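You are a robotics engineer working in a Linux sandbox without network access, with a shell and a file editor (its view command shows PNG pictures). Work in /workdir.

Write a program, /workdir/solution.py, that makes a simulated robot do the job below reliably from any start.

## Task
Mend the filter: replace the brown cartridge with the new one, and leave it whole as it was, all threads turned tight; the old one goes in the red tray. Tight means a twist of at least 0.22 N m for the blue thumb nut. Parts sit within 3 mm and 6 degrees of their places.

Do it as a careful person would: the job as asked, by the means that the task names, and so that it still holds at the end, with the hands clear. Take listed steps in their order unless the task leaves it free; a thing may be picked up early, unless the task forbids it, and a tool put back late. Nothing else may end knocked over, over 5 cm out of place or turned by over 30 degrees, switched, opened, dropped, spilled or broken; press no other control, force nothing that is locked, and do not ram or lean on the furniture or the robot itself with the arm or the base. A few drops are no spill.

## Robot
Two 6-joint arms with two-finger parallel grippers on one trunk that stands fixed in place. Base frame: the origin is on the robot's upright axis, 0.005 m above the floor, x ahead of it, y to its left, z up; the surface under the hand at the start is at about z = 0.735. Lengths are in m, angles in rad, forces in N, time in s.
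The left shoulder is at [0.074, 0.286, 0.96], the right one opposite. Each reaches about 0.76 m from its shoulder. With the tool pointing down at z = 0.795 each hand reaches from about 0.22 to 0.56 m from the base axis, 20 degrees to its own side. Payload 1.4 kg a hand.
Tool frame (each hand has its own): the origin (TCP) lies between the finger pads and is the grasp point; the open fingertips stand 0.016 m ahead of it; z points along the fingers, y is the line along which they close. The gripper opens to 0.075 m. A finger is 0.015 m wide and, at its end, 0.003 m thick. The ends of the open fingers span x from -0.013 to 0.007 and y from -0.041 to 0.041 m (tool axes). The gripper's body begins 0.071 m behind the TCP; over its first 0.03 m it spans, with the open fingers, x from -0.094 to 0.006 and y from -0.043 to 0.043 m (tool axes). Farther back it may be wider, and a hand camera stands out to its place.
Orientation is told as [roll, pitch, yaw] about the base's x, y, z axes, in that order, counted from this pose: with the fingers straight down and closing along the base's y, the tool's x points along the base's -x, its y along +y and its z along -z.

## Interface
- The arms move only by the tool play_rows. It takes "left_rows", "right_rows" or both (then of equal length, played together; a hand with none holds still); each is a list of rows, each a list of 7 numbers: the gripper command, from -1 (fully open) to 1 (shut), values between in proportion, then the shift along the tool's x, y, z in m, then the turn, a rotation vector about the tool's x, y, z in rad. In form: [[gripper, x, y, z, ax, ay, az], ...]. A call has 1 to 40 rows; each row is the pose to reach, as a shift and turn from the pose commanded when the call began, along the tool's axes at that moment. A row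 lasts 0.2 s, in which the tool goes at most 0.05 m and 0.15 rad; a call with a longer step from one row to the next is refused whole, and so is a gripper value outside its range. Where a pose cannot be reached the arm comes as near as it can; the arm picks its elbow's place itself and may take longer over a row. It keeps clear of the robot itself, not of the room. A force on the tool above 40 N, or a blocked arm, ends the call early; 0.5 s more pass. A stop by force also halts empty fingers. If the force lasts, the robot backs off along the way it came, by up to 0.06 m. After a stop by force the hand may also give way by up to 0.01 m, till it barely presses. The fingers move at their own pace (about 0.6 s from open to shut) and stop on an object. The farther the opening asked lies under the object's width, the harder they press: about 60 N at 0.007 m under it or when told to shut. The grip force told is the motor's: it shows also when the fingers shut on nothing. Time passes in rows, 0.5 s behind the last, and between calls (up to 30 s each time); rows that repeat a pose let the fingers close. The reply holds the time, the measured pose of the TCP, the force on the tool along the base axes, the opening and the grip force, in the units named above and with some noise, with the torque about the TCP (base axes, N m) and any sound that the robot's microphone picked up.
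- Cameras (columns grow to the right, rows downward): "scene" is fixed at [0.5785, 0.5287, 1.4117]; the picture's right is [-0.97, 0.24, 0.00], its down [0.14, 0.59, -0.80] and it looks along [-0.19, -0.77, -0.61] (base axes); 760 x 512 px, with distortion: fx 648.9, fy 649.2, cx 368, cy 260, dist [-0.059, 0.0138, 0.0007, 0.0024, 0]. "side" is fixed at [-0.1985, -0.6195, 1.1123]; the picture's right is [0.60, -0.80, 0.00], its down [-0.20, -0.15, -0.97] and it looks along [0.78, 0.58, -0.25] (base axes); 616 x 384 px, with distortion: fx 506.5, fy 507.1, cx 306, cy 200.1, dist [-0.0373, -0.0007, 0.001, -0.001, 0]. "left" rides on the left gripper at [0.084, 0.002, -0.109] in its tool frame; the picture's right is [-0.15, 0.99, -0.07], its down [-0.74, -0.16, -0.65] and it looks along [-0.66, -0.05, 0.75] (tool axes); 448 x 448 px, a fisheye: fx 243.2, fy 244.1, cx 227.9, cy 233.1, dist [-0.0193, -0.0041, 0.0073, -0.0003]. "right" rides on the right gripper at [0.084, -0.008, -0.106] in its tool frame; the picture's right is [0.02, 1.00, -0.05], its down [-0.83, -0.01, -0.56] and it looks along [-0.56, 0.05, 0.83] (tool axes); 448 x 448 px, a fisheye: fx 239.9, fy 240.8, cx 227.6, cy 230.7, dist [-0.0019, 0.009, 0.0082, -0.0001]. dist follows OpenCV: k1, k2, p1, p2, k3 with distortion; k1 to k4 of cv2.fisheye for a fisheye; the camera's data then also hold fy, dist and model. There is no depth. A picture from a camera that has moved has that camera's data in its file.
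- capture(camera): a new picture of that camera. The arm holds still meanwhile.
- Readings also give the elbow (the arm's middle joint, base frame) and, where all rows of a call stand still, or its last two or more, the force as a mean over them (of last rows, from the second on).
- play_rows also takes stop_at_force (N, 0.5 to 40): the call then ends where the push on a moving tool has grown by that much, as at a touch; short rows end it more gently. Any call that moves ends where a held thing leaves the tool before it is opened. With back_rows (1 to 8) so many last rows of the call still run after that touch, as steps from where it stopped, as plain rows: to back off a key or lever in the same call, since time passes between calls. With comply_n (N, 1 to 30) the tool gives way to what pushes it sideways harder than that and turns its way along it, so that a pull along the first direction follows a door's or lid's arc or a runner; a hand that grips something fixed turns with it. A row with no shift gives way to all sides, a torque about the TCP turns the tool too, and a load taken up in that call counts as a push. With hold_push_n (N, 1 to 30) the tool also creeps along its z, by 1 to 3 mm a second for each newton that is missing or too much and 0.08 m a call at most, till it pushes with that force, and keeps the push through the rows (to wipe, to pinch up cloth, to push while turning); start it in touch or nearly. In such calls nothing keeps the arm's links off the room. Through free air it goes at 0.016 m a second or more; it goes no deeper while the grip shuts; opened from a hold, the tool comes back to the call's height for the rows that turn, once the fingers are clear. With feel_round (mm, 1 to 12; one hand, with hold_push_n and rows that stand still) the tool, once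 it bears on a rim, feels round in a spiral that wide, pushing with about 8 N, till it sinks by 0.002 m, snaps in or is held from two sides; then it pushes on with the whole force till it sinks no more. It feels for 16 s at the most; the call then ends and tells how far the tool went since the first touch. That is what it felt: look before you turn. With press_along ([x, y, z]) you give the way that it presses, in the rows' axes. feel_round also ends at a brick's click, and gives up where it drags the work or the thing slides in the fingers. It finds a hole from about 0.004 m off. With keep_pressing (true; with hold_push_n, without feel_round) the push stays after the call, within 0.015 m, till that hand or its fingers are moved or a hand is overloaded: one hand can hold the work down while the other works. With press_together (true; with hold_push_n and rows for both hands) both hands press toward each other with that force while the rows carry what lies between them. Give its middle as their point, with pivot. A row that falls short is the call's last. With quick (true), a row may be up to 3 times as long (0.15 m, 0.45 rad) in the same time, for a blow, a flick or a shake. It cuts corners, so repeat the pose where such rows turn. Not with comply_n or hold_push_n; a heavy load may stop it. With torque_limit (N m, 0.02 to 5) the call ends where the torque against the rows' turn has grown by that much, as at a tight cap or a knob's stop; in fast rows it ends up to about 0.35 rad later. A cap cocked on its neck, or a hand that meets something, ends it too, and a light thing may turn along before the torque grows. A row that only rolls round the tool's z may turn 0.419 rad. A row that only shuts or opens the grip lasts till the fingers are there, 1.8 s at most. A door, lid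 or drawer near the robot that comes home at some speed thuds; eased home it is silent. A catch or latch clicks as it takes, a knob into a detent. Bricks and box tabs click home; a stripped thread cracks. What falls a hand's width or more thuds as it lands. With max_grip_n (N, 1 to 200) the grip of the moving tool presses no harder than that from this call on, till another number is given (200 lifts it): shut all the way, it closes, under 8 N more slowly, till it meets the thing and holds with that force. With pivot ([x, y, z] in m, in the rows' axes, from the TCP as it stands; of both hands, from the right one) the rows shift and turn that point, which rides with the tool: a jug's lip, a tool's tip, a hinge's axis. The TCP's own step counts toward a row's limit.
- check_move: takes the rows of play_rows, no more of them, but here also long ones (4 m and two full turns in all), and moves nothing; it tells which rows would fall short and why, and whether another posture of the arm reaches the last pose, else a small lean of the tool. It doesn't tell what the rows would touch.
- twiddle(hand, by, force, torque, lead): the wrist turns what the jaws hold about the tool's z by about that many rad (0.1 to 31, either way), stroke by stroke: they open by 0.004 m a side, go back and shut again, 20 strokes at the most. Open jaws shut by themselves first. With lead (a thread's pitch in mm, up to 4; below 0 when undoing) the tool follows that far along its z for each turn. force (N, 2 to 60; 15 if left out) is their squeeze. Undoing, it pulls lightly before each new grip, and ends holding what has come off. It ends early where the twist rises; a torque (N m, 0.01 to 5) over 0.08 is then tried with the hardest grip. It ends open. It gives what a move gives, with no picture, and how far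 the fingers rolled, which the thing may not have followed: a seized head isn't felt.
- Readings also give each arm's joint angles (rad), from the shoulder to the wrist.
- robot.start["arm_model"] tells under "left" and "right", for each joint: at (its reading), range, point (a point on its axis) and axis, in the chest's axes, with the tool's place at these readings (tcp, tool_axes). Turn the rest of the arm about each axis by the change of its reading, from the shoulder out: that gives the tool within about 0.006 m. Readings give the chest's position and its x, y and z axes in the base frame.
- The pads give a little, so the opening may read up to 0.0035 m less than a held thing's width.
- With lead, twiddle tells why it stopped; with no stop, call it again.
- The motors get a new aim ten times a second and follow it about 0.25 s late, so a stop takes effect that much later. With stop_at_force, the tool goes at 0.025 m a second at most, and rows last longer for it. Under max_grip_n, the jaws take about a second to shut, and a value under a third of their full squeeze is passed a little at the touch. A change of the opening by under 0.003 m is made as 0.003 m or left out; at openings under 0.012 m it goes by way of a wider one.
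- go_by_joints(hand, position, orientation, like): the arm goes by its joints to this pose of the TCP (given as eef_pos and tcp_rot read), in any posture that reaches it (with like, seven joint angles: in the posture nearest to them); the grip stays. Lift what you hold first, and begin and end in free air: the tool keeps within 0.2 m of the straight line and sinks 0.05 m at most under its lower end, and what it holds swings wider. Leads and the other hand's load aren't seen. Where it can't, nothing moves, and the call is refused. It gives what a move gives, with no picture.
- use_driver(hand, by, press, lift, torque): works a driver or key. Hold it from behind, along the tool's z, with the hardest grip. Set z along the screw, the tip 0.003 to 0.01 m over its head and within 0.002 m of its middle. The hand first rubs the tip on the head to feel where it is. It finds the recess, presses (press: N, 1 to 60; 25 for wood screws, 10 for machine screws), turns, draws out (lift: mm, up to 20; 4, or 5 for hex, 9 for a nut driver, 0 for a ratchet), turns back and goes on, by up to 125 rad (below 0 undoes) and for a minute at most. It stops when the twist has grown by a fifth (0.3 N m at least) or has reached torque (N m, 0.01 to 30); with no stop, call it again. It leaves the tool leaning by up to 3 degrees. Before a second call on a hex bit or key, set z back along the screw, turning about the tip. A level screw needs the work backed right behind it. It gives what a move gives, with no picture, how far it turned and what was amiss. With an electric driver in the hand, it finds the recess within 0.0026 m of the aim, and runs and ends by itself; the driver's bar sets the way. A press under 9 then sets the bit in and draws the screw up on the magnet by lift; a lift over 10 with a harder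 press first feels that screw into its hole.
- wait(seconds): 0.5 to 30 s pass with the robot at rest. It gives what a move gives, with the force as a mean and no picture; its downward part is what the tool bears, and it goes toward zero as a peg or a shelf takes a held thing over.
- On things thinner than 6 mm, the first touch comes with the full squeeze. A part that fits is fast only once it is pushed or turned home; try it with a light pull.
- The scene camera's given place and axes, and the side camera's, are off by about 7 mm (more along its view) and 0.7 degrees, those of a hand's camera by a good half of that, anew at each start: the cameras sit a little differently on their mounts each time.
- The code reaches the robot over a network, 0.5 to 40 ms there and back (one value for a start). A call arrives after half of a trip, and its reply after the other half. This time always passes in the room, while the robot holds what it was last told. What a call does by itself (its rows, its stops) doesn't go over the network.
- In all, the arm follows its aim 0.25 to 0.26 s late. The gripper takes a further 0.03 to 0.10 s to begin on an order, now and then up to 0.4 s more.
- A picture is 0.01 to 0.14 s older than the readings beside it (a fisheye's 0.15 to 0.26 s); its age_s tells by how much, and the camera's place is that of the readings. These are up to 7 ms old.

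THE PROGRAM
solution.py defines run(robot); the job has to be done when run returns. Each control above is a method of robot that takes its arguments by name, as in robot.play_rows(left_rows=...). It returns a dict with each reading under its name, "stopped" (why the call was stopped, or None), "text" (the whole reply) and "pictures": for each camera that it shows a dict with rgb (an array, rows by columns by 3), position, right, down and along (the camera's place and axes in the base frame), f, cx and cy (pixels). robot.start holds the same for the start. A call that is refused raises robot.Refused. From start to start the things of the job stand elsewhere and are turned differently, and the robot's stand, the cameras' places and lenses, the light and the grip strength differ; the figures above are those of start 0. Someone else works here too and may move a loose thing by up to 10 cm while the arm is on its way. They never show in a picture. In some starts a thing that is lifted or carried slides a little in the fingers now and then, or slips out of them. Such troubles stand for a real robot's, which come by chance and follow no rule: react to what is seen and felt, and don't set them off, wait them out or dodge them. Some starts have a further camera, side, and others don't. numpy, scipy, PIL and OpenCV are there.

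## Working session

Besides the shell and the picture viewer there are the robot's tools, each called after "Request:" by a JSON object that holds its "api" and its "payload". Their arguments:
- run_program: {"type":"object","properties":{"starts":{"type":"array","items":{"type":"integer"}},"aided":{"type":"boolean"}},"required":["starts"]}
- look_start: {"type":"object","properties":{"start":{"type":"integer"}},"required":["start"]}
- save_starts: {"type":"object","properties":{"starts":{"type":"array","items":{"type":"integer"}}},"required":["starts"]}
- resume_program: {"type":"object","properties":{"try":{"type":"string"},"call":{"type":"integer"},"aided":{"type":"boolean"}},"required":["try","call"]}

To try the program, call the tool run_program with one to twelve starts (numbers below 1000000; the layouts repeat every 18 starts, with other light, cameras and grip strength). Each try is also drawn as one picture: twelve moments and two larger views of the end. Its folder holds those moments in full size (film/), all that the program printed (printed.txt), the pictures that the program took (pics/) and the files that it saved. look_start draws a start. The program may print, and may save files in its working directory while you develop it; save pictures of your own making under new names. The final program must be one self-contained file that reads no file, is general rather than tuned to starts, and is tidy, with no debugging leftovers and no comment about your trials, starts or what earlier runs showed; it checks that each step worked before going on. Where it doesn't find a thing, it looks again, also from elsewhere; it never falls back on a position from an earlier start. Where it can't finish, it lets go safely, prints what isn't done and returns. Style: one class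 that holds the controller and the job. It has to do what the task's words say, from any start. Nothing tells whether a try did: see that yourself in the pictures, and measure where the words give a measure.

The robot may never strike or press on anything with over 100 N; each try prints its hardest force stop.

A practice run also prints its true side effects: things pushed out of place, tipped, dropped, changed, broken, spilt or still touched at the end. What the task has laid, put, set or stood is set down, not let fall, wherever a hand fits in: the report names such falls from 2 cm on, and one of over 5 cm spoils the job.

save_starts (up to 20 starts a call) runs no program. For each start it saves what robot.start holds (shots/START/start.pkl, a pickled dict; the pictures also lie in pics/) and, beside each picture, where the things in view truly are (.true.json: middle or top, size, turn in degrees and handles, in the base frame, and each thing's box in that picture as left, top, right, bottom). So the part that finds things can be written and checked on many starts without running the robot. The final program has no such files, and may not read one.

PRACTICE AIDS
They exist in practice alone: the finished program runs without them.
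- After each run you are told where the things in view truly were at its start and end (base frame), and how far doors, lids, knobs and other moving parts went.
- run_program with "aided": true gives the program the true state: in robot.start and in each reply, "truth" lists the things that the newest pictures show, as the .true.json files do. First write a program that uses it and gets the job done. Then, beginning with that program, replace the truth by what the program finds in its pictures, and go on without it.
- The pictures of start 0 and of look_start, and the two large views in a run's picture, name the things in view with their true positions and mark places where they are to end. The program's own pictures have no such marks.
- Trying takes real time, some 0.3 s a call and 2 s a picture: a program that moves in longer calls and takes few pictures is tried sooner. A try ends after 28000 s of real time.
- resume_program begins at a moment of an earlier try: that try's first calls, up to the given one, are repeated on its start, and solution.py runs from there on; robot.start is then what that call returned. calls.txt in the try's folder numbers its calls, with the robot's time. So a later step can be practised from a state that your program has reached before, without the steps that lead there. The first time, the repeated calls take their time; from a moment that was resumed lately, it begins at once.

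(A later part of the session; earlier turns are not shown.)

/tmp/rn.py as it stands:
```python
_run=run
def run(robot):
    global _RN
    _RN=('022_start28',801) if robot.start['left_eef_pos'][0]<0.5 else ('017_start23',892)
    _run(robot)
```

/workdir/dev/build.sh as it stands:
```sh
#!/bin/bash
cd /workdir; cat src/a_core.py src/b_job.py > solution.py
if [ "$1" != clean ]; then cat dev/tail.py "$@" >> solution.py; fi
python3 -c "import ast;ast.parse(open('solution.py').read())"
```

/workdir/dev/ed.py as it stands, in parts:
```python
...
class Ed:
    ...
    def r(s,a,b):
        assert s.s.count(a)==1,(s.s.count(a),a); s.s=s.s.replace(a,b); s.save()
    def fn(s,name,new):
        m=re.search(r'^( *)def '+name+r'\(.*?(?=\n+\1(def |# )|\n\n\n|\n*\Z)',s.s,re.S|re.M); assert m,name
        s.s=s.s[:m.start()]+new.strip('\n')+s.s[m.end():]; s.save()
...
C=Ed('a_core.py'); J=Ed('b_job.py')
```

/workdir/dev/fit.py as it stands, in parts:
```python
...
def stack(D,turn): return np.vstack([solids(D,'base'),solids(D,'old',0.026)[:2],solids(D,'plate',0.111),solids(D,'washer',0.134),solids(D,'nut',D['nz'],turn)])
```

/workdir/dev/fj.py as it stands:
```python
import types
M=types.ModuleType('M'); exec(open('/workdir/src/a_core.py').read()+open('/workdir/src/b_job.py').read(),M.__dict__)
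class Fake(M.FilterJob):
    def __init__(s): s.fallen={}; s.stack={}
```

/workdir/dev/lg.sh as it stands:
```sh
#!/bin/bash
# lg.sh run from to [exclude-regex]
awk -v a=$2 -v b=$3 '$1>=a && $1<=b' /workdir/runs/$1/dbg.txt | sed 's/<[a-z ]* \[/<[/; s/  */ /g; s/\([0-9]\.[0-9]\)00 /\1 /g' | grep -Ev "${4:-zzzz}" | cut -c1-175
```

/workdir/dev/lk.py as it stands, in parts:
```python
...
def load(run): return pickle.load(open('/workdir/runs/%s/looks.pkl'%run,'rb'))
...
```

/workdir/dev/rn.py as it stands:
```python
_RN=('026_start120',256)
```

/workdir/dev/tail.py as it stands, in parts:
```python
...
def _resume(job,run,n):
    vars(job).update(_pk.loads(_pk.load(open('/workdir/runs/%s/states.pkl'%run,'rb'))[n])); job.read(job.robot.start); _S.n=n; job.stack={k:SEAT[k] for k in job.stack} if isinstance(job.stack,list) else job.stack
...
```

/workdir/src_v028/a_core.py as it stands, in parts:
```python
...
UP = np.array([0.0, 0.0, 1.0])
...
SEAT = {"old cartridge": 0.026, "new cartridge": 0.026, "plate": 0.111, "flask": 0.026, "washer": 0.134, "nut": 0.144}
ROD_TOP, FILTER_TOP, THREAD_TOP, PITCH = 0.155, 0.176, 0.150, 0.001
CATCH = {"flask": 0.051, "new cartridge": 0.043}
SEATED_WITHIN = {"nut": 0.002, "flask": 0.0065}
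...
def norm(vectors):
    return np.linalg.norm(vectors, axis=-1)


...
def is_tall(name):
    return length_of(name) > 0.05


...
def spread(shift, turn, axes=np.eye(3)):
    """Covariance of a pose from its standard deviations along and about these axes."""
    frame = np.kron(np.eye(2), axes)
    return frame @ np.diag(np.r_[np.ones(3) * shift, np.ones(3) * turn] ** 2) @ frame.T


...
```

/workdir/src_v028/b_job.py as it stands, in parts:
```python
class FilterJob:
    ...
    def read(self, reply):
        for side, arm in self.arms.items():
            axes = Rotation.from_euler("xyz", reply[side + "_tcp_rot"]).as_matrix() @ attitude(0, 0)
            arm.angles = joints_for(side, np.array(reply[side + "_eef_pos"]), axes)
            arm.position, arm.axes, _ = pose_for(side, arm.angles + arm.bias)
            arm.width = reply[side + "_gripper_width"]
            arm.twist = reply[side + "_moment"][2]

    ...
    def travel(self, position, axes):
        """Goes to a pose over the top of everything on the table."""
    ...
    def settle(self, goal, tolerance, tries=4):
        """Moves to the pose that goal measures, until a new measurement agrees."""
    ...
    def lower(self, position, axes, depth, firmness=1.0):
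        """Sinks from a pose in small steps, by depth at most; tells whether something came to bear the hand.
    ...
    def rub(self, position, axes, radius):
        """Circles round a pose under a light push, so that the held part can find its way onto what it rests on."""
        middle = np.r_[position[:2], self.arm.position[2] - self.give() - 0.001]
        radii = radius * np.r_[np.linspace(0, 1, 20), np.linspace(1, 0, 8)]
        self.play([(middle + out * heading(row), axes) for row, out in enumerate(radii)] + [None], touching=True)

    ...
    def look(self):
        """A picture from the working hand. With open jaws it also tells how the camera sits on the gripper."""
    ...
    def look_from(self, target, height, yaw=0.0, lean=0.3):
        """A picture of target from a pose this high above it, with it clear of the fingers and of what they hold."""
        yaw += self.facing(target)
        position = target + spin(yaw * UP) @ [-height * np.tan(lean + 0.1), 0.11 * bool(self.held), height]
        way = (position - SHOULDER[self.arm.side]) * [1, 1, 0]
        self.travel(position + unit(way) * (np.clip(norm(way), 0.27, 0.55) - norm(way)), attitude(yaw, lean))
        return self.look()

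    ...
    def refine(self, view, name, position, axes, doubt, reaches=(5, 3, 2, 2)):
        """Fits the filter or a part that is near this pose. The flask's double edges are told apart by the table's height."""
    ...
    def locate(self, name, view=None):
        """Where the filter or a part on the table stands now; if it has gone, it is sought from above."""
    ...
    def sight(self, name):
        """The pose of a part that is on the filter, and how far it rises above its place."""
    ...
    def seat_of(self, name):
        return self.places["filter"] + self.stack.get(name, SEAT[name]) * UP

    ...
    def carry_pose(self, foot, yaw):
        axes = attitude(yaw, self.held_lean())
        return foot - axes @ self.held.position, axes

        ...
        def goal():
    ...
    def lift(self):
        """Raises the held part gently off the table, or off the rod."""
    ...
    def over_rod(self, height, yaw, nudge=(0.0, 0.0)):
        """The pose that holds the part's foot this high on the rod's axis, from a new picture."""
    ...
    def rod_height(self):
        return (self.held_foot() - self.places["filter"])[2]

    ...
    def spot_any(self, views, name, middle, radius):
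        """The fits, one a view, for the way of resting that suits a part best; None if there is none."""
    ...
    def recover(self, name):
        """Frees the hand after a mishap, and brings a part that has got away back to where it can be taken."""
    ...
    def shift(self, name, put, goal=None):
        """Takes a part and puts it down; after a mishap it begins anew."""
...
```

```bash
cd /workdir && cat dev/ed.py && cat dev/x8.py && PYTHONPATH=dev python3 - <<'E'
from ed import *
C.r('''CATCH = {"flask": 0.051, "new cartridge": 0.043}
''','''CATCH = {"flask": 0.051, "new cartridge": 0.043}
PAST_PLATE = (0.12, 0.1)
''')
J.fn('sight','''    def sight(self, name):
        """The pose of a part on the filter, and how far it rises above its place; infinitely, if a short one is not there."""
        view = self.look()
        base = self.locate("filter", view)
        foot = base.position + self.stack.get(name, SEAT[name]) * base.axes[:, 2]
        seat = SimpleNamespace(position=foot, axes=base.axes, rise=0.0 if is_tall(name) else np.inf)
        doubt = spread([0.0006, 0.0006, 0.004], [0.007, 0.007, 0.3 if name == "nut" else 0.001])
        for rise in {"flask": [], "nut": [0.003], "plate": [0.0, 0.006, 0.012, 0.018]}.get(name, [0.0]):
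            fit = self.refine(view, name, foot + rise * UP, np.eye(3), doubt)
            fit.rise = (fit.position - foot)[2]
            if fit.quality > 0.5 or name == "nut":
                return fit
        return seat
''')
J.fn('thread_on','''    def ease_down(self, yaw, nudge, catch, goal):
        """Lowers the held part by touch past a height where it may catch; tells whether it got down to the goal."""
        pose = self.settle(lambda: self.over_rod(catch + 0.009, yaw, nudge), 0.0015, tries=3)
        for radius in (0.0025, 0.004, 0.0):
            self.lower(np.r_[pose[0][:2], self.arm.position[2]], pose[1], self.rod_height() - goal + 0.004)
            pose = self.over_rod(goal, yaw, nudge)
            if self.rod_height() < goal + SEATED_WITHIN.get(self.held.name, 0.007):
                return True
            if radius:
                self.rub(*pose, radius)
        return False

    def thread_on(self, yaw, seat):
        """Slides the held part down the rod to this height; where it stays caught, it starts anew a little aside."""
        name = self.held.name
        flask = name == "flask"
        stages = [PAST_PLATE] * flask + [(CATCH.get(name, ROD_TOP), seat)]
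        for nudge in (0.003 if flask else 0.0015) * np.array([(0, 0), (0, 0), (-1, 0), (1, 0), (0, 1), (0, -1)][flask:]):
            self.travel(*self.carry_pose(self.places["filter"] + (ROD_TOP + 0.025) * UP, yaw))
            self.settle(lambda: self.over_rod(ROD_TOP + 0.016, yaw), 0.003)
            if not is_tall(name) and norm(self.held.position - self.held.first[0]) > 0.005:
                raise RuntimeError(f"the {name} has slid in the fingers")
            for height in (0.125, 0.08) * (name == "new cartridge"):
                self.settle(lambda: self.over_rod(height, yaw), 0.003, tries=2)
            if all(self.ease_down(yaw, nudge, *stage) for stage in stages) or flask and self.rod_height() < seat + 0.014:
                return
            wedged = flask and CATCH[name] + 0.01 < self.rod_height() < PAST_PLATE[1]
            self.lift()
            if wedged or flask and self.sight("plate").rise > 0.003:
                break
        raise RuntimeError(f"the {name} does not go down the rod")
''')
J.r('''    def withdraw(self):''','''    def restore_core(self):
        """Takes the flask off again; if it has dragged the plate from its place, fits the cartridge and the plate anew."""
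        core = {name: SEAT[name] for name in ("new cartridge", "plate")}
        self.stack = {name: height for name, height in self.stack.items() if name not in core}
        if self.stack:
            self.shift("flask", self.park)
        self.look_from(self.seat_of("plate"), 0.1)
        rise = self.sight("plate").rise
        if rise < 0.003:
            self.stack = core
            return
        if np.isfinite(rise):
            self.stack["plate"] = SEAT["plate"] + rise
            self.shift("plate", self.park)
        else:
            self.places.setdefault("plate", (self.places["filter"] + self.places["flask"]) / 2)
            self.recover("plate")
        self.places.setdefault("new cartridge", self.places["filter"])
        self.recover("new cartridge")
        for name, height in core.items():
            if self.stack.get(name) != height:
                self.fit(name)

    def withdraw(self):''')
J.r('''                    self.recover(name)
                if not self.held:''','''                    self.recover(name)
                if attempt and name == "flask" and put == self.mount:
                    self.restore_core()
                if not self.held:''')
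J.r('''    def throw_out(self):''','''    def fit(self, name):
        self.shift(name, self.mount, self.places["filter"] + SEAT[name] * UP)

    def throw_out(self):''')
J.r('''lambda name=name: self.shift(name, self.mount, self.seat_of(name))''','''lambda name=name: self.fit(name)''')
E
cat > dev/x9.py <<'E'

def _main(job):
    _resume(job,*_RN)
    if _RN[1]>700:
        job.recover("flask"); job.restore_core()
    job.fit("flask"); job.withdraw()
E
echo "_RN=('029_start201',459)" > dev/rn.py; dev/build.sh dev/x9.py dev/rn.py
```

```text
import re
class Ed:
    def __init__(s,f): s.f='/workdir/src/'+f; s.s=open(s.f).read()
    def r(s,a,b):
        assert s.s.count(a)==1,(s.s.count(a),a); s.s=s.s.replace(a,b); s.save()
    def fn(s,name,new):
        m=re.search(r'^( *)def '+name+r'\(.*?(?=\n+\1(def |# )|\n\n\n|\n*\Z)',s.s,re.S|re.M); assert m,name
        s.s=s.s[:m.start()]+new.strip('\n')+s.s[m.end():]; s.save()
    def save(s): open(s.f,'w').write(s.s)
C=Ed('a_core.py'); J=Ed('b_job.py')

def _main(job):
    R,N=_RN
    S=_pk.load(open('/workdir/runs/%s/states.pkl'%R,'rb')); _resume(job,R,max(k for k in S if k<=N)); _S.n=N
    job.held=None; job.arm.slack=np.zeros(6)
    for i in range(2):
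        try: job.recover('flask'); break
        except RuntimeError as e: print(e)
    job.take('flask'); job.park(); job.withdraw()
```

Request:
{"api": "resume_program", "payload": {"try": "029_start201", "call": 459}}

```text
start 201: the program ran to its end; ended at 629 s after 124 calls; force stops 0; side effects: none; picture: runs/030_start201/film.png
truly, at the start (base frame, m): white filter base middle [0.529, 0.294, 0.811], turned -131.0 degrees; new cartridge middle [0.508, 0.426, 0.776], turned -22.0 degrees; orange pressure plate middle [0.526, 0.311, 0.852], turned -131.0 degrees; clear flask middle [0.526, 0.311, 0.813], turned -131.0 degrees; black sealing washer middle [0.526, 0.311, 0.872], turned -131.0 degrees; blue thumb nut middle [0.526, 0.311, 0.89], turned -131.0 degrees; brown cartridge middle [0.526, 0.311, 0.802], turned -131.0 degrees; scrap top [0.525, -0.111, 0.737], turned -104.0 degrees; red tray middle [0.525, -0.111, 0.747], turned -104.0 degrees; binder clip middle [0.181, 0.247, 0.742], turned -72.0 degrees
truly, at the end (base frame, m): white filter base middle [0.529, 0.294, 0.811], turned -131.0 degrees; new cartridge middle [0.527, 0.311, 0.802], turned -85.0 degrees; orange pressure plate middle [0.526, 0.31, 0.852], turned -131.0 degrees; clear flask middle [0.527, 0.31, 0.813], turned -123.0 degrees; black sealing washer middle [0.402, 0.231, 0.738], turned -143.0 degrees; blue thumb nut middle [0.401, 0.388, 0.746], turned -45.0 degrees; brown cartridge middle [0.535, -0.122, 0.78], turned -145.0 degrees; scrap top [0.525, -0.111, 0.737], turned -104.0 degrees
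```

```bash
cd /workdir && dev/lg.sh 030_start201 479 560 'set_jaws|best_grip|\.play|spot filter' | cut -c1-100; echo "_RN=('029_start201',786)" > dev/rn.py; dev/build.sh dev/x9.py dev/rn.py
```

```text
481 540 watch flask [35.2 0.3 86.4] lean 25.781 
481 540 over_rod 0.171 err [-1.1 1.3 4.6] foot [-2.9 2.2 175.5] 
483 542 watch flask [35.3 -0.6 86.2] lean 25.831 
483 542 over_rod 0.171 err [-1.0 0.6 -0.9] foot [-2.3 1.5 170.1] 
483 542 > ease_down -0.666 [0.0 0.0] 0.120 0.100
484 542 over_rod 0.129 err [-1.4 0.8 41.1] foot [-2.3 1.5 170.1] 
486 544 over_rod 0.129 err [1.6 0.9 1.1] foot [1.1 1.7 130.1] 
488 545 over_rod 0.129 err [1.0 -0.6 0.7] foot [0.5 -0.4 129.7] 
488 545 > lower [528.9 316.3 945.4] M 0.034
497 551 < lower True
498 551 over_rod 0.1 err [-0.9 -0.7 18.8] foot [-0.5 -0.7 118.8] 
498 551 > rub [528.9 316.6 915.5] M 0.003
499 558 > lower [528.9 316.6 928.1] M 0.017
513 568 < lower False
514 568 over_rod 0.1 err [-0.0 0.0 -12.4] foot [0.5 -0.2 87.7] 
514 568 < ease_down True
514 568 > ease_down -0.666 [0.0 0.0] 0.051 0.026
515 568 over_rod 0.060 err [0.2 -0.0 27.6] foot [0.8 -0.2 87.6] 
517 569 over_rod 0.060 err [1.8 -0.1 4.7] foot [2.5 -0.2 64.8] 
519 571 over_rod 0.060 err [0.4 -0.1 2.3] foot [0.8 -0.3 62.3] 
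520 572 > lower [527.7 315.9 879.4] M 0.040
537 584 < lower True
538 584 over_rod 0.026 err [0.1 -0.5 8.2] foot [0.4 -0.6 34.2] 
538 584 > rub [527.1 316.9 843.3] M 0.003
539 591 > lower [527.1 316.9 845.5] M 0.006
543 594 < lower True
544 594 over_rod 0.026 err [-0.7 -0.0 1.5] foot [-0.8 0.1 27.5] 
544 594 < ease_down True
544 594 > let_go
547 598 > feel_on_rod flask
556 604 > lower [526.7 316.0 910.4] M 0.041 2.000
```

Request:
{"api": "resume_program", "payload": {"try": "029_start201", "call": 786}}

```text
start 201: the program ran to its end; ended at 1319 s after 396 calls; force stops 0; side effects: none; picture: runs/031_start201/film.png
truly, at the start (base frame, m): white filter base middle [0.529, 0.294, 0.811], turned -131.0 degrees; new cartridge middle [0.508, 0.426, 0.776], turned -22.0 degrees; orange pressure plate middle [0.526, 0.311, 0.852], turned -131.0 degrees; clear flask middle [0.526, 0.311, 0.813], turned -131.0 degrees; black sealing washer middle [0.526, 0.311, 0.872], turned -131.0 degrees; blue thumb nut middle [0.526, 0.311, 0.89], turned -131.0 degrees; brown cartridge middle [0.526, 0.311, 0.802], turned -131.0 degrees; scrap top [0.525, -0.111, 0.737], turned -104.0 degrees; red tray middle [0.525, -0.111, 0.747], turned -104.0 degrees; binder clip middle [0.181, 0.247, 0.742], turned -72.0 degrees
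truly, at the end (base frame, m): white filter base middle [0.528, 0.294, 0.811], turned -131.0 degrees; new cartridge middle [0.527, 0.31, 0.802], turned -86.0 degrees; orange pressure plate middle [0.418, 0.459, 0.747], turned -96.0 degrees; clear flask middle [0.459, 0.17, 0.787], turned -77.0 degrees; black sealing washer middle [0.402, 0.231, 0.738], turned -143.0 degrees; blue thumb nut middle [0.401, 0.388, 0.746], turned -45.0 degrees; brown cartridge middle [0.535, -0.122, 0.78], turned -145.0 degrees; scrap top [0.525, -0.111, 0.737], turned -104.0 degrees; binder clip middle [0.181, 0.247, 0.742], turned -72.0 degrees
Trying again, because the plate does not go down the rod.
Trying again, because the plate is not to be seen.
Trying again, because the plate is lost.
Trying again, because the plate is lost.
Trying again, because the plate is lost.
CRASH ^^^^
  File "solution.py", line 1344, in recover
    self.seek(name)
    ~~~~~~~~~^^^^^^
  File "solution.py", line 1497, in g
    try: r=fn(self,*a,**k)
           ~~^^^^^^^^^^^^^
  File "solution.py", line 1294, in seek
    raise RuntimeError(f"the {name} is lost")
RuntimeError: the plate is lost
```

```bash
cd /workdir && grep -E "> (shift|take|recover|rub|lift|seek|feel|park|stand|turn_over)|! |SEEK|FELT|sight plate|close_on|SOUND|watch plate|over_rod 0.111|spot plate" runs/031_start201/dbg.txt | sed 's/  */ /g' | cut -c1-100 | awk '{k=$3 $4 $5; if(k!=p)print; p=k}' | head -70
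```

```text
786 865 > recover flask
788 868 > shift flask .
788 868 > take flask None
791 872 > close_on flask -0.669 0.436 (0.022 0.008 0.000)
804 882 < close_on True
804 882 > lift
807 888 > park
807 888 > stand [463.5 173.9 721.9] 0.046
831 914 sight plate p=[533.0 316.6 833.2] r=inf 
831 914 > recover plate
833 918 > seek plate
839 925 SEEK plate [389.7 295.1 729.7] [0.0 0.0 100.0] 
839 925 > recover new cartridge
841 928 > feel_on_rod new cartridge
867 950 FELT 125.737
868 952 > shift new cartridge . [531.7 314.0 750.3]
868 952 > take new cartridge [531.7 314.0 750.3]
871 956 > close_on new cartridge -0.669 0.436 (0.022 0.008 0.000)
881 964 < close_on True
881 964 > lift
926 1004 > shift plate . [532.8 313.4 834.7]
926 1004 > take plate [532.8 313.4 834.7]
928 1008 > close_on plate -1.062 0.175 (0.022 0.008 0.000)
929 1008 spot plate p=[382.9 295.5 733.8] q=1.000 s=1.000 tilt[-0.0 -0.0] 
931 1010 spot plate p=[382.3 294.8 735.1] q=0.989 s=1.000 tilt[-0.1 0.1] 
933 1011 spot plate p=[381.9 294.6 735.7] q=0.852 s=1.000 tilt[-0.0 0.0] 
935 1012 spot plate p=[383.5 294.6 736.5] q=0.685 s=0.976 tilt[0.4 0.1] 
937 1014 spot plate p=[385.6 292.3 733.3] q=0.648 s=0.969 tilt[0.1 0.0] 
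939 1015 spot plate None 
940 1017 < close_on True
940 1017 > lift
943 1020 watch plate [4.0 -0.0 27.2] lean 9.955 
957 1034 over_rod 0.111 err [0.5 0.5 51.9] foot [0.8 0.4 162.9] 
957 1034 > rub [531.6 313.8 861.0] M 0.003
961 1042 watch plate [4.0 -0.0 27.2] lean 9.955 
961 1042 over_rod 0.111 err [0.5 0.6 53.7] foot [1.1 0.6 164.7] 
961 1042 > rub [531.6 313.9 860.9] M 0.004
966 1050 watch plate [4.0 -0.0 27.2] lean 9.955 
966 1050 over_rod 0.111 err [1.2 0.4 54.0] foot [1.8 0.6 165.1] 
966 1050 > lift
972 1058 watch plate [4.0 -0.0 27.2] lean 9.955 
982 1064 over_rod 0.111 err [0.2 -0.2 50.8] foot [0.7 -0.3 161.8] 
982 1064 > rub [531.6 316.0 861.1] M 0.003
987 1073 watch plate [4.0 -0.0 27.2] lean 9.955 
987 1073 over_rod 0.111 err [-0.5 2.0 50.8] foot [0.1 1.7 161.8] 
987 1073 > rub [531.5 314.1 861.1] M 0.004
992 1082 watch plate [4.0 -0.0 27.2] lean 9.955 
992 1082 over_rod 0.111 err [-0.7 -0.5 51.3] foot [-0.4 -0.6 162.3] 
992 1082 > lift
998 1089 watch plate [4.0 -0.0 27.2] lean 9.955 
1010 1097 over_rod 0.111 err [0.6 -0.1 50.0] foot [-0.2 -0.3 161.0] 
1010 1097 > rub [530.0 316.2 861.3] M 0.003
1015 1106 watch plate [4.0 -0.0 27.2] lean 9.955 
1015 1106 over_rod 0.111 err [-0.9 0.4 50.9] foot [-1.7 0.1 162.0] 
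1015 1106 > rub [529.7 316.0 860.8] M 0.004
1020 1114 watch plate [4.0 -0.0 27.2] lean 9.955 
1020 1114 over_rod 0.111 err [-0.1 1.7 50.2] foot [-0.9 1.6 161.2] 
1020 1114 > lift
1026 1122 watch plate [4.0 -0.0 27.2] lean 9.955 
1039 1130 over_rod 0.111 err [-0.2 -0.7 49.4] foot [1.8 -0.5 160.5] 
1039 1130 > rub [533.0 315.9 861.4] M 0.003
1044 1139 watch plate [4.0 -0.0 27.2] lean 9.955 
1044 1139 over_rod 0.111 err [-0.6 -0.3 50.0] foot [1.4 -0.4 161.0] 
1044 1139 > rub [533.0 316.2 861.1] M 0.004
1049 1148 watch plate [4.0 -0.0 27.2] lean 9.955 
1049 1148 over_rod 0.111 err [0.5 0.9 49.5] foot [2.4 1.0 160.5] 
1049 1148 > lift
1055 1155 watch plate [4.0 -0.0 27.2] lean 9.955 
1066 1162 over_rod 0.111 err [-0.4 0.4 49.8] foot [-0.2 1.9 160.8] 
1066 1162 > rub [531.7 317.3 861.2] M 0.003
```

```bash
cd /workdir && python3 dev/lk.py 031_start201 5 1.4 120,90,340,330 835:839 929 933 935 937r 939r 943r 957r; grep -E "> (park|stand|seek|recover)|! |SEEK|SOUND|spot plate" runs/031_start201/dbg.txt | awk '$1>1066' | sed 's/  */ /g' | cut -c1-100 | head -20; dev/lg.sh 031_start201 939 941 | cut -c1-120
```

```text
1104 1215 ! thread_on RuntimeError('the plate does not go down the rod')
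1104 1215 ! mount RuntimeError('the plate does not go down the rod')
1104 1215 > recover plate
1106 1218 > free_spot plate 0.174 [531.9 316.0 722.6]
1106 1218 > stand [423.5 473.9 721.9] 0.446
1119 1237 spot plate None 
1119 1237 spot plate None 
1122 1241 spot plate None 
1124 1244 spot plate None 
1126 1247 spot plate None 
1126 1247 ! close_on RuntimeError('the plate is not to be seen')
1126 1247 ! take RuntimeError('the plate is not to be seen')
1126 1247 > recover plate
1128 1250 > seek plate
1140 1266 ! seek RuntimeError('the plate is lost')
1140 1266 ! recover RuntimeError('the plate is lost')
1140 1266 > recover plate
1142 1269 > seek plate
1154 1284 ! seek RuntimeError('the plate is lost')
1154 1284 ! recover RuntimeError('the plate is lost')
939 1015 spot plate None 
939 1015 > set_jaws 0.0 30
940 1017 .play 2 [388.3 294.7 760.8] w 18.5 F [0.2, -0.2, 6.9] Mz 0.020
940 1017 < close_on True
940 1017 > lift
941 1018 .play 7 [388.1 295.3 763.3] w 17.8 F [0.4, 0.2, -0.8] Mz 0.000
```

View /workdir/pics/o.png

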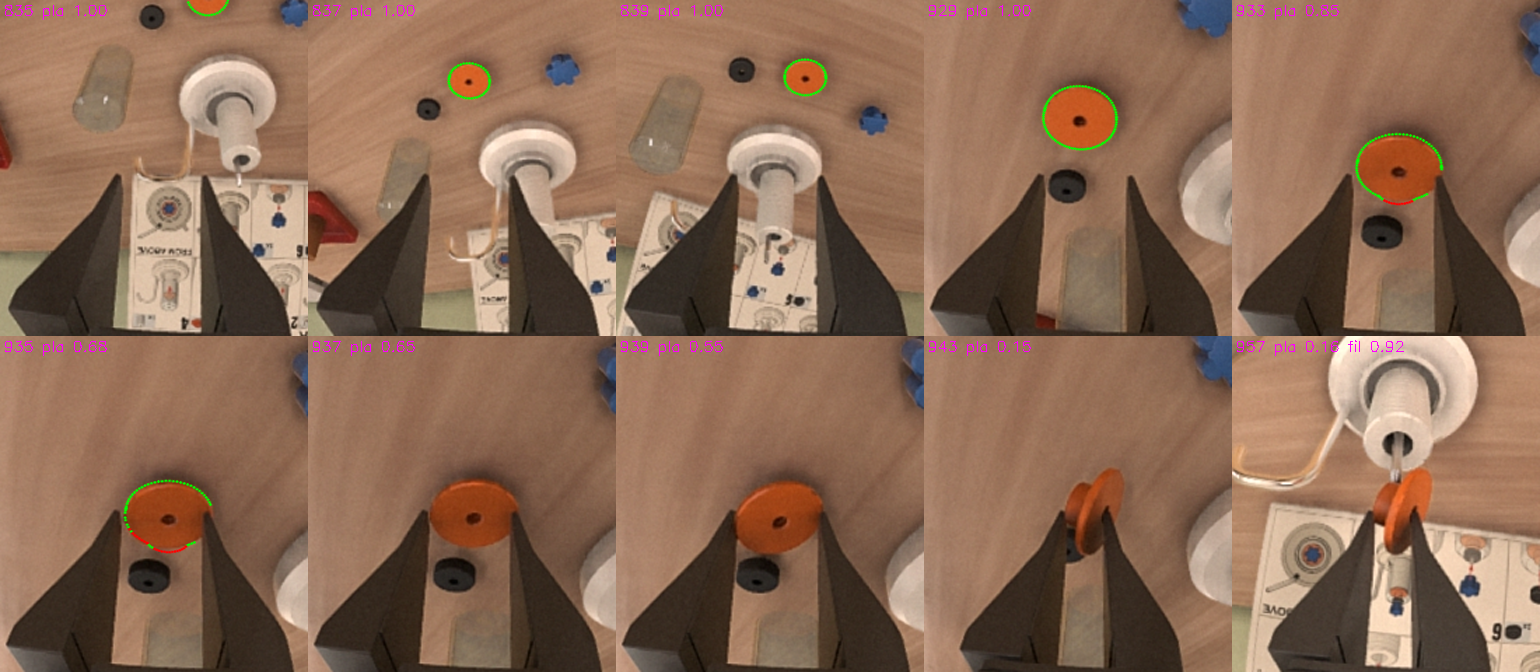

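```bash
cd /workdir && for d in runs/0*; do if [ -f $d/dbg.txt ]; then l=$(grep -m1 -o "the [a-z ]* slipped out" $d/dbg.txt); [ -n "$l" ] && echo "$d $l $(grep -m1 -B3 'slipped out' $d/dbg.txt | grep -o 'play [0-9]* \[[^]]*\]' | tail -1)"; fi; done; ls runs | sed 's/.*start//' | sort -un | wc -l
```

```text
runs/021_start24 the flask slipped out play 23 [405.9 114.6 912.8]
runs/021_start25 the nut slipped out play 4 [521.3 358.2 938.3]
runs/021_start26 the flask slipped out play 23 [429.8 291.5 881.9]
runs/021_start29 the old cartridge slipped out play 23 [517.5 188.8 890.5]
runs/021_start30 the plate slipped out play 5 [460.7 338.2 945.4]
runs/021_start31 the flask slipped out play 23 [475.9 212.3 915.2]
runs/022_start27 the nut slipped out play 5 [447.7 141.8 957.1]
runs/022_start28 the new cartridge slipped out play 5 [469.5 420.9 880.5]
runs/022_start32 the plate slipped out play 5 [471.0 -61.9 889.2]
runs/022_start33 the washer slipped out play 5 [440.3 345.4 849.3]
runs/022_start34 the flask slipped out play 5 [434.6 188.0 929.6]
runs/022_start35 the old cartridge slipped out play 5 [428.3 445.6 865.7]
runs/022_start36 the flask slipped out play 5 [329.2 -101.1 902.3]
runs/026_start120 the flask slipped out play 5 [379.3 169.5 866.4]
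runs/027_start120 the flask slipped out play 7 [520.0 144.6 771.8]
runs/029_start209 the new cartridge slipped out play 5 [350.6 212.6 841.4]
73
```

```bash
cd /workdir && PYTHONPATH=dev python3 - <<'E'
from ed import *
J.r('''                    choices.append(fits)
        return max(choices, key=lambda fits: sum(fit.merit for fit in fits), default=None)''','''                    choices.append((sum(fit.merit - 5 * abs(fit.position - middle - foot)[2] for fit in fits), fits))
        return max(choices, key=lambda choice: choice[0])[1] if choices else None''')
E
cat > dev/t31.py <<'E'
from lk import *
from fj import Fake
Ls={L['n']:L for L in load('031_start201')}
job=Fake(); job.places=Ls[837]['places']; T=job.places['filter'][2]
for ns,p in (((837,839),[0.385,0.295,T]),):
    f=job.spot_any([view(Ls[n]) for n in ns],'plate',np.array(p),0.025); print([(x.position.round(3),x.axes[:,2].round(1),round(x.merit,2)) for x in f])
for run in ('021_start30','022_start32'):
    Ls=load(run); import re
    s=open('/workdir/runs/%s/dbg.txt'%run).read()
    for m in re.finditer(r'(\d+) \d+ +SEEK plate \[(\S+) (\S+) (\S+)\] (.*)',s):
        two=[L for L in Ls if L['n']<=int(m[1])][-2:]; job.places=two[0]['places']
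        f=job.spot_any([view(L) for L in two],'plate',np.array([float(m[2])/1e3,float(m[3])/1e3,job.places['filter'][2]]),0.025); print(run,m[5],f and [(x.position.round(3),x.axes[:,2].round(1),round(x.merit,2)) for x in f])
E
cd dev && python3 t31.py; cd .. && dev/build.sh
```

```text
[(array([0.389, 0.296, 0.735]), array([-0., -0., -1.]), np.float64(2.0)), (array([0.388, 0.298, 0.736]), array([-0., -0., -1.]), np.float64(2.0))]
```

Request:
{"api": "run_program", "payload": {"starts": [212,213,214,215,216,217,218,219,220,221,222,223]}}

```text
start 212: the program ran to its end; ended at 1155 s after 1053 calls; force stops 0; side effects: none; picture: runs/032_start212/film.png
truly, at the start (base frame, m): white filter base middle [0.476, -0.073, 0.81], turned -108.0 degrees; new cartridge middle [0.644, -0.12, 0.775], turned 65.0 degrees; orange pressure plate middle [0.467, -0.059, 0.851], turned -108.0 degrees; clear flask middle [0.467, -0.059, 0.812], turned -108.0 degrees; black sealing washer middle [0.467, -0.059, 0.871], turned -108.0 degrees; blue thumb nut middle [0.467, -0.059, 0.889], turned -108.0 degrees; brown cartridge middle [0.467, -0.059, 0.801], turned -108.0 degrees; scrap top [0.333, -0.501, 0.736], turned -142.0 degrees; binder clip middle [0.304, -0.059, 0.741], turned -62.0 degrees; red tray middle [0.333, -0.501, 0.746], turned -142.0 degrees
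truly, at the end (base frame, m): white filter base middle [0.476, -0.074, 0.81], turned -108.0 degrees; new cartridge middle [0.468, -0.059, 0.801], turned -3.0 degrees; orange pressure plate middle [0.467, -0.059, 0.851], turned -104.0 degrees; clear flask middle [0.467, -0.058, 0.812], turned -109.0 degrees; black sealing washer middle [0.467, -0.059, 0.871], turned -114.0 degrees; blue thumb nut middle [0.468, -0.059, 0.889], turned -47.0 degrees; brown cartridge middle [0.339, -0.506, 0.779], turned -125.0 degrees; scrap top [0.333, -0.501, 0.736], turned -142.0 degrees; red tray middle [0.333, -0.501, 0.746], turned -142.0 degrees
The filter is mended and the old cartridge is in the tray.

start 213: the program ran to its end; ended at 1019 s after 866 calls; force stops 0; side effects: none; picture: runs/032_start213/film.png
truly, at the start (base frame, m): white filter base middle [0.438, 0.168, 0.812], turned -94.0 degrees; new cartridge middle [0.606, 0.346, 0.777], turned 91.0 degrees; orange pressure plate middle [0.426, 0.18, 0.853], turned -94.0 degrees; clear flask middle [0.426, 0.18, 0.814], turned -94.0 degrees; black sealing washer middle [0.426, 0.18, 0.873], turned -94.0 degrees; blue thumb nut middle [0.426, 0.18, 0.891], turned -94.0 degrees; brown cartridge middle [0.426, 0.18, 0.803], turned -94.0 degrees; scrap top [0.596, -0.157, 0.738], turned -74.0 degrees; red tray middle [0.596, -0.157, 0.748], turned -74.0 degrees; binder clip middle [0.266, 0.108, 0.743], turned -50.0 degrees
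truly, at the end (base frame, m): white filter base middle [0.438, 0.169, 0.812], turned -94.0 degrees; new cartridge middle [0.427, 0.18, 0.803], turned 68.0 degrees; orange pressure plate middle [0.427, 0.18, 0.853], turned -43.0 degrees; clear flask middle [0.427, 0.18, 0.814], turned -95.0 degrees; black sealing washer middle [0.427, 0.18, 0.873], turned -92.0 degrees; blue thumb nut middle [0.427, 0.18, 0.891], turned -115.0 degrees; brown cartridge middle [0.599, -0.162, 0.781], turned 169.0 degrees; scrap top [0.596, -0.157, 0.738], turned -74.0 degrees
The filter is mended and the old cartridge is in the tray.

start 214: the program ran to its end; ended at 863 s after 757 calls; force stops 0; side effects: none; picture: runs/032_start214/film.png
truly, at the start (base frame, m): white filter base middle [0.46, 0.177, 0.82], turned -75.0 degrees; new cartridge middle [0.409, 0.416, 0.785], turned -160.0 degrees; orange pressure plate middle [0.445, 0.184, 0.862], turned -75.0 degrees; clear flask middle [0.445, 0.184, 0.823], turned -75.0 degrees; black sealing washer middle [0.445, 0.184, 0.882], turned -75.0 degrees; blue thumb nut middle [0.445, 0.184, 0.901], turned -49.0 degrees; brown cartridge middle [0.445, 0.184, 0.811], turned -75.0 degrees; scrap top [0.546, -0.155, 0.747], turned -99.0 degrees; red tray middle [0.546, -0.155, 0.757], turned -99.0 degrees; binder clip middle [0.264, 0.268, 0.751], turned -79.0 degrees
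truly, at the end (base frame, m): white filter base middle [0.46, 0.177, 0.82], turned -75.0 degrees; new cartridge middle [0.446, 0.184, 0.811], turned 163.0 degrees; orange pressure plate middle [0.445, 0.184, 0.862], turned -77.0 degrees; clear flask middle [0.445, 0.184, 0.823], turned -74.0 degrees; black sealing washer middle [0.445, 0.184, 0.882], turned -74.0 degrees; blue thumb nut middle [0.445, 0.184, 0.9], turned -60.0 degrees; brown cartridge middle [0.561, -0.17, 0.789], turned -106.0 degrees; scrap top [0.546, -0.155, 0.747], turned -99.0 degrees; binder clip middle [0.264, 0.268, 0.751], turned -79.0 degrees
The filter is mended and the old cartridge is in the tray.

start 215: the program ran to its end; ended at 1029 s after 893 calls; force stops 1, the hardest at 46 N; side effects: none; picture: runs/032_start215/film.png
truly, at the start (base frame, m): white filter base middle [0.433, 0.431, 0.811], turned -129.0 degrees; new cartridge middle [0.45, 0.591, 0.776], turned 88.0 degrees; orange pressure plate middle [0.43, 0.447, 0.853], turned -129.0 degrees; clear flask middle [0.43, 0.447, 0.814], turned -129.0 degrees; black sealing washer middle [0.43, 0.447, 0.873], turned -129.0 degrees; blue thumb nut middle [0.43, 0.447, 0.891], turned 2.0 degrees; brown cartridge middle [0.43, 0.447, 0.802], turned -129.0 degrees; scrap top [0.436, 0.209, 0.738], turned -103.0 degrees; binder clip middle [0.211, 0.193, 0.742], turned -77.0 degrees
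truly, at the end (base frame, m): white filter base middle [0.432, 0.43, 0.811], turned -130.0 degrees; new cartridge middle [0.43, 0.447, 0.802], turned 101.0 degrees; orange pressure plate middle [0.43, 0.447, 0.853], turned -159.0 degrees; clear flask middle [0.429, 0.446, 0.814], turned -130.0 degrees; black sealing washer middle [0.429, 0.446, 0.873], turned -120.0 degrees; blue thumb nut middle [0.43, 0.446, 0.891], turned -59.0 degrees; brown cartridge middle [0.436, 0.208, 0.78], turned 166.0 degrees; scrap top [0.436, 0.209, 0.738], turned -103.0 degrees
Trying again, because the arm met something on its way.
Trying again, because the nut has slid in the fingers.
The filter is mended and the old cartridge is in the tray.

start 216: the program ran to its end; ended at 1119 s after 1012 calls; force stops 0; side effects: none; picture: runs/032_start216/film.png
truly, at the start (base frame, m): white filter base middle [0.466, -0.036, 0.813], turned -116.0 degrees; new cartridge middle [0.63, -0.037, 0.778], turned 57.0 degrees; orange pressure plate middle [0.459, -0.021, 0.854], turned -116.0 degrees; clear flask middle [0.459, -0.021, 0.815], turned -116.0 degrees; black sealing washer middle [0.459, -0.021, 0.874], turned -116.0 degrees; blue thumb nut middle [0.459, -0.021, 0.893], turned -18.0 degrees; brown cartridge middle [0.459, -0.021, 0.804], turned -116.0 degrees; scrap top [0.389, -0.24, 0.739], turned 79.0 degrees; binder clip middle [0.255, -0.085, 0.744], turned -87.0 degrees; red tray middle [0.389, -0.24, 0.749], turned 79.0 degrees
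truly, at the end (base frame, m): white filter base middle [0.466, -0.036, 0.813], turned -116.0 degrees; new cartridge middle [0.46, -0.02, 0.804], turned -12.0 degrees; orange pressure plate middle [0.459, -0.021, 0.854], turned -112.0 degrees; clear flask middle [0.46, -0.021, 0.815], turned -110.0 degrees; black sealing washer middle [0.459, -0.02, 0.874], turned -123.0 degrees; blue thumb nut middle [0.459, -0.021, 0.892], turned -40.0 degrees; brown cartridge middle [0.396, -0.24, 0.782], turned 170.0 degrees; scrap top [0.389, -0.24, 0.739], turned 79.0 degrees; red tray middle [0.389, -0.24, 0.749], turned 79.0 degrees
The filter is mended and the old cartridge is in the tray.

start 217: the program ran to its end; ended at 1085 s after 919 calls; force stops 1, the hardest at 47 N; side effects: none; picture: runs/032_start217/film.png
truly, at the start (base frame, m): white filter base middle [0.384, 0.216, 0.815], turned -77.0 degrees; new cartridge middle [0.407, 0.353, 0.78], turned -118.0 degrees; orange pressure plate middle [0.369, 0.224, 0.857], turned -77.0 degrees; clear flask middle [0.369, 0.224, 0.818], turned -77.0 degrees; black sealing washer middle [0.369, 0.224, 0.877], turned -77.0 degrees; blue thumb nut middle [0.369, 0.224, 0.895], turned 134.0 degrees; brown cartridge middle [0.369, 0.224, 0.806], turned -77.0 degrees; scrap top [0.502, -0.17, 0.742], turned -93.0 degrees; red tray middle [0.502, -0.17, 0.752], turned -93.0 degrees; binder clip middle [0.21, 0.104, 0.746], turned -48.0 degrees
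truly, at the end (base frame, m): white filter base middle [0.384, 0.216, 0.815], turned -77.0 degrees; new cartridge middle [0.37, 0.223, 0.806], turned -144.0 degrees; orange pressure plate middle [0.369, 0.224, 0.857], turned -79.0 degrees; clear flask middle [0.368, 0.224, 0.818], turned -76.0 degrees; black sealing washer middle [0.369, 0.224, 0.877], turned -77.0 degrees; blue thumb nut middle [0.369, 0.224, 0.895], turned 4.0 degrees; brown cartridge middle [0.514, -0.188, 0.784], turned -110.0 degrees; scrap top [0.502, -0.17, 0.742], turned -93.0 degrees
Trying again, because the nut slipped out of the fingers.
Trying again, because the arm met something on its way.
Trying again, because the nut has slid in the fingers.
The filter is mended and the old cartridge is in the tray.

start 218: the program ran to its end; ended at 907 s after 804 calls; force stops 0; side effects: none; picture: runs/032_start218/film.png
truly, at the start (base frame, m): white filter base middle [0.452, 0.362, 0.808], turned -47.0 degrees; new cartridge middle [0.424, 0.575, 0.773], turned -60.0 degrees; orange pressure plate middle [0.435, 0.362, 0.849], turned -47.0 degrees; clear flask middle [0.435, 0.362, 0.81], turned -47.0 degrees; black sealing washer middle [0.435, 0.362, 0.869], turned -47.0 degrees; blue thumb nut middle [0.435, 0.362, 0.887], turned -47.0 degrees; brown cartridge middle [0.435, 0.362, 0.799], turned -47.0 degrees; scrap top [0.525, 0.159, 0.734], turned 41.0 degrees; binder clip middle [0.216, 0.202, 0.746], turned 158.0 degrees; red tray middle [0.525, 0.159, 0.744], turned 41.0 degrees
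truly, at the end (base frame, m): white filter base middle [0.451, 0.361, 0.808], turned -48.0 degrees; new cartridge middle [0.435, 0.36, 0.799], turned -89.0 degrees; orange pressure plate middle [0.435, 0.361, 0.849], turned -56.0 degrees; clear flask middle [0.435, 0.361, 0.81], turned -48.0 degrees; black sealing washer middle [0.435, 0.361, 0.869], turned -48.0 degrees; blue thumb nut middle [0.434, 0.361, 0.887], turned 87.0 degrees; brown cartridge middle [0.523, 0.161, 0.777], turned -103.0 degrees; scrap top [0.525, 0.159, 0.734], turned 41.0 degrees; binder clip middle [0.216, 0.202, 0.746], turned 158.0 degrees
The filter is mended and the old cartridge is in the tray.

start 219: the program ran to its end; ended at 959 s after 883 calls; force stops 0; side effects: none; picture: runs/032_start219/film.png
truly, at the start (base frame, m): white filter base middle [0.529, 0.294, 0.811], turned -131.0 degrees; new cartridge middle [0.508, 0.426, 0.776], turned -22.0 degrees; orange pressure plate middle [0.526, 0.311, 0.852], turned -131.0 degrees; clear flask middle [0.526, 0.311, 0.813], turned -131.0 degrees; black sealing washer middle [0.526, 0.311, 0.872], turned -131.0 degrees; blue thumb nut middle [0.526, 0.311, 0.89], turned -131.0 degrees; brown cartridge middle [0.526, 0.311, 0.802], turned -131.0 degrees; scrap top [0.525, -0.111, 0.737], turned -104.0 degrees; red tray middle [0.525, -0.111, 0.747], turned -104.0 degrees; binder clip middle [0.181, 0.247, 0.742], turned -72.0 degrees
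truly, at the end (base frame, m): white filter base middle [0.528, 0.294, 0.811], turned -131.0 degrees; new cartridge middle [0.527, 0.311, 0.802], turned -86.0 degrees; orange pressure plate middle [0.526, 0.31, 0.852], turned -132.0 degrees; clear flask middle [0.527, 0.31, 0.813], turned -133.0 degrees; black sealing washer middle [0.526, 0.31, 0.872], turned -140.0 degrees; blue thumb nut middle [0.526, 0.311, 0.89], turned 19.0 degrees; brown cartridge middle [0.536, -0.124, 0.78], turned -147.0 degrees; scrap top [0.525, -0.111, 0.737], turned -104.0 degrees; binder clip middle [0.181, 0.247, 0.742], turned -72.0 degrees
The filter is mended and the old cartridge is in the tray.

start 220: the program ran to its end; ended at 954 s after 843 calls; force stops 0; side effects: none; picture: runs/032_start220/film.png
truly, at the start (base frame, m): white filter base middle [0.461, 0.221, 0.817], turned 16.0 degrees; new cartridge middle [0.535, 0.464, 0.782], turned -100.0 degrees; orange pressure plate middle [0.454, 0.206, 0.858], turned 16.0 degrees; clear flask middle [0.454, 0.206, 0.819], turned 16.0 degrees; black sealing washer middle [0.454, 0.206, 0.878], turned 16.0 degrees; blue thumb nut middle [0.454, 0.206, 0.897], turned 154.0 degrees; brown cartridge middle [0.454, 0.206, 0.808], turned 16.0 degrees; scrap top [0.514, -0.124, 0.743], turned -83.0 degrees; binder clip middle [0.169, 0.195, 0.748], turned -60.0 degrees; red tray middle [0.514, -0.124, 0.753], turned -83.0 degrees; leaflet middle [0.71, 0.196, 0.872], turned -84.0 degrees
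truly, at the end (base frame, m): white filter base middle [0.462, 0.22, 0.817], turned 10.0 degrees; new cartridge middle [0.454, 0.206, 0.808], turned -139.0 degrees; orange pressure plate middle [0.454, 0.206, 0.858], turned 3.0 degrees; clear flask middle [0.453, 0.206, 0.819], turned 10.0 degrees; black sealing washer middle [0.454, 0.206, 0.878], turned 8.0 degrees; blue thumb nut middle [0.454, 0.206, 0.896], turned 118.0 degrees; brown cartridge middle [0.524, -0.133, 0.786], turned -15.0 degrees; scrap top [0.514, -0.124, 0.743], turned -83.0 degrees
The filter is mended and the old cartridge is in the tray.

start 221: the program ran to its end; ended at 1047 s after 961 calls; force stops 0; side effects: none; picture: runs/032_start221/film.png
truly, at the start (base frame, m): white filter base middle [0.571, 0.256, 0.815], turned -57.0 degrees; new cartridge middle [0.526, 0.53, 0.78], turned 145.0 degrees; orange pressure plate middle [0.555, 0.258, 0.856], turned -57.0 degrees; clear flask middle [0.555, 0.258, 0.817], turned -57.0 degrees; black sealing washer middle [0.555, 0.258, 0.876], turned -57.0 degrees; blue thumb nut middle [0.555, 0.258, 0.896], turned -116.0 degrees; brown cartridge middle [0.555, 0.258, 0.806], turned -57.0 degrees; scrap top [0.518, 0.052, 0.741], turned 75.0 degrees; binder clip middle [0.262, 0.211, 0.746], turned -93.0 degrees; red tray middle [0.518, 0.052, 0.751], turned 75.0 degrees
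truly, at the end (base frame, m): white filter base middle [0.57, 0.255, 0.815], turned -56.0 degrees; new cartridge middle [0.554, 0.257, 0.806], turned 113.0 degrees; orange pressure plate middle [0.554, 0.258, 0.856], turned -60.0 degrees; clear flask middle [0.555, 0.258, 0.817], turned -55.0 degrees; black sealing washer middle [0.555, 0.258, 0.876], turned -53.0 degrees; blue thumb nut middle [0.554, 0.257, 0.894], turned -26.0 degrees; brown cartridge middle [0.52, 0.045, 0.784], turned -79.0 degrees; scrap top [0.518, 0.052, 0.741], turned 75.0 degrees; binder clip middle [0.262, 0.211, 0.746], turned -93.0 degrees
The filter is mended and the old cartridge is in the tray.

start 222: the program ran to its end; ended at 964 s after 835 calls; force stops 0; side effects: none; picture: runs/032_start222/film.png
truly, at the start (base frame, m): white filter base middle [0.412, 0.098, 0.81], turned -104.0 degrees; new cartridge middle [0.563, 0.327, 0.775], turned 98.0 degrees; orange pressure plate middle [0.403, 0.112, 0.851], turned -104.0 degrees; clear flask middle [0.403, 0.112, 0.812], turned -104.0 degrees; black sealing washer middle [0.403, 0.112, 0.871], turned -104.0 degrees; blue thumb nut middle [0.403, 0.112, 0.889], turned -104.0 degrees; brown cartridge middle [0.403, 0.112, 0.801], turned -104.0 degrees; scrap top [0.48, -0.12, 0.736], turned -90.0 degrees; binder clip middle [0.272, 0.281, 0.741], turned -72.0 degrees; red tray middle [0.48, -0.12, 0.746], turned -90.0 degrees
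truly, at the end (base frame, m): white filter base middle [0.412, 0.098, 0.81], turned -104.0 degrees; new cartridge middle [0.403, 0.111, 0.801], turned 56.0 degrees; orange pressure plate middle [0.403, 0.111, 0.851], turned -114.0 degrees; clear flask middle [0.402, 0.112, 0.812], turned -80.0 degrees; black sealing washer middle [0.403, 0.112, 0.871], turned -99.0 degrees; blue thumb nut middle [0.403, 0.112, 0.889], turned -132.0 degrees; brown cartridge middle [0.495, -0.133, 0.779], turned -121.0 degrees; scrap top [0.48, -0.12, 0.736], turned -90.0 degrees; binder clip middle [0.272, 0.281, 0.741], turned -72.0 degrees
The filter is mended and the old cartridge is in the tray.

start 223: the program ran to its end; ended at 1082 s after 984 calls; force stops 0; side effects: none; picture: runs/032_start223/film.png
truly, at the start (base frame, m): white filter base middle [0.522, 0.332, 0.808], turned -115.0 degrees; new cartridge middle [0.349, 0.531, 0.773], turned 56.0 degrees; orange pressure plate middle [0.515, 0.347, 0.849], turned -115.0 degrees; clear flask middle [0.515, 0.347, 0.81], turned -115.0 degrees; black sealing washer middle [0.515, 0.347, 0.869], turned -115.0 degrees; blue thumb nut middle [0.515, 0.347, 0.887], turned -115.0 degrees; brown cartridge middle [0.515, 0.347, 0.799], turned -115.0 degrees; scrap top [0.506, -0.071, 0.734], turned -76.0 degrees; red tray middle [0.506, -0.071, 0.744], turned -76.0 degrees; binder clip middle [0.163, 0.195, 0.739], turned -15.0 degrees
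truly, at the end (base frame, m): white filter base middle [0.519, 0.328, 0.808], turned -119.0 degrees; new cartridge middle [0.513, 0.343, 0.799], turned -31.0 degrees; orange pressure plate middle [0.513, 0.344, 0.849], turned -118.0 degrees; clear flask middle [0.513, 0.344, 0.81], turned -115.0 degrees; black sealing washer middle [0.513, 0.344, 0.869], turned -119.0 degrees; blue thumb nut middle [0.513, 0.344, 0.887], turned 26.0 degrees; brown cartridge middle [0.513, -0.078, 0.777], turned -130.0 degrees; scrap top [0.506, -0.071, 0.734], turned -76.0 degrees
The filter is mended and the old cartridge is in the tray.
```

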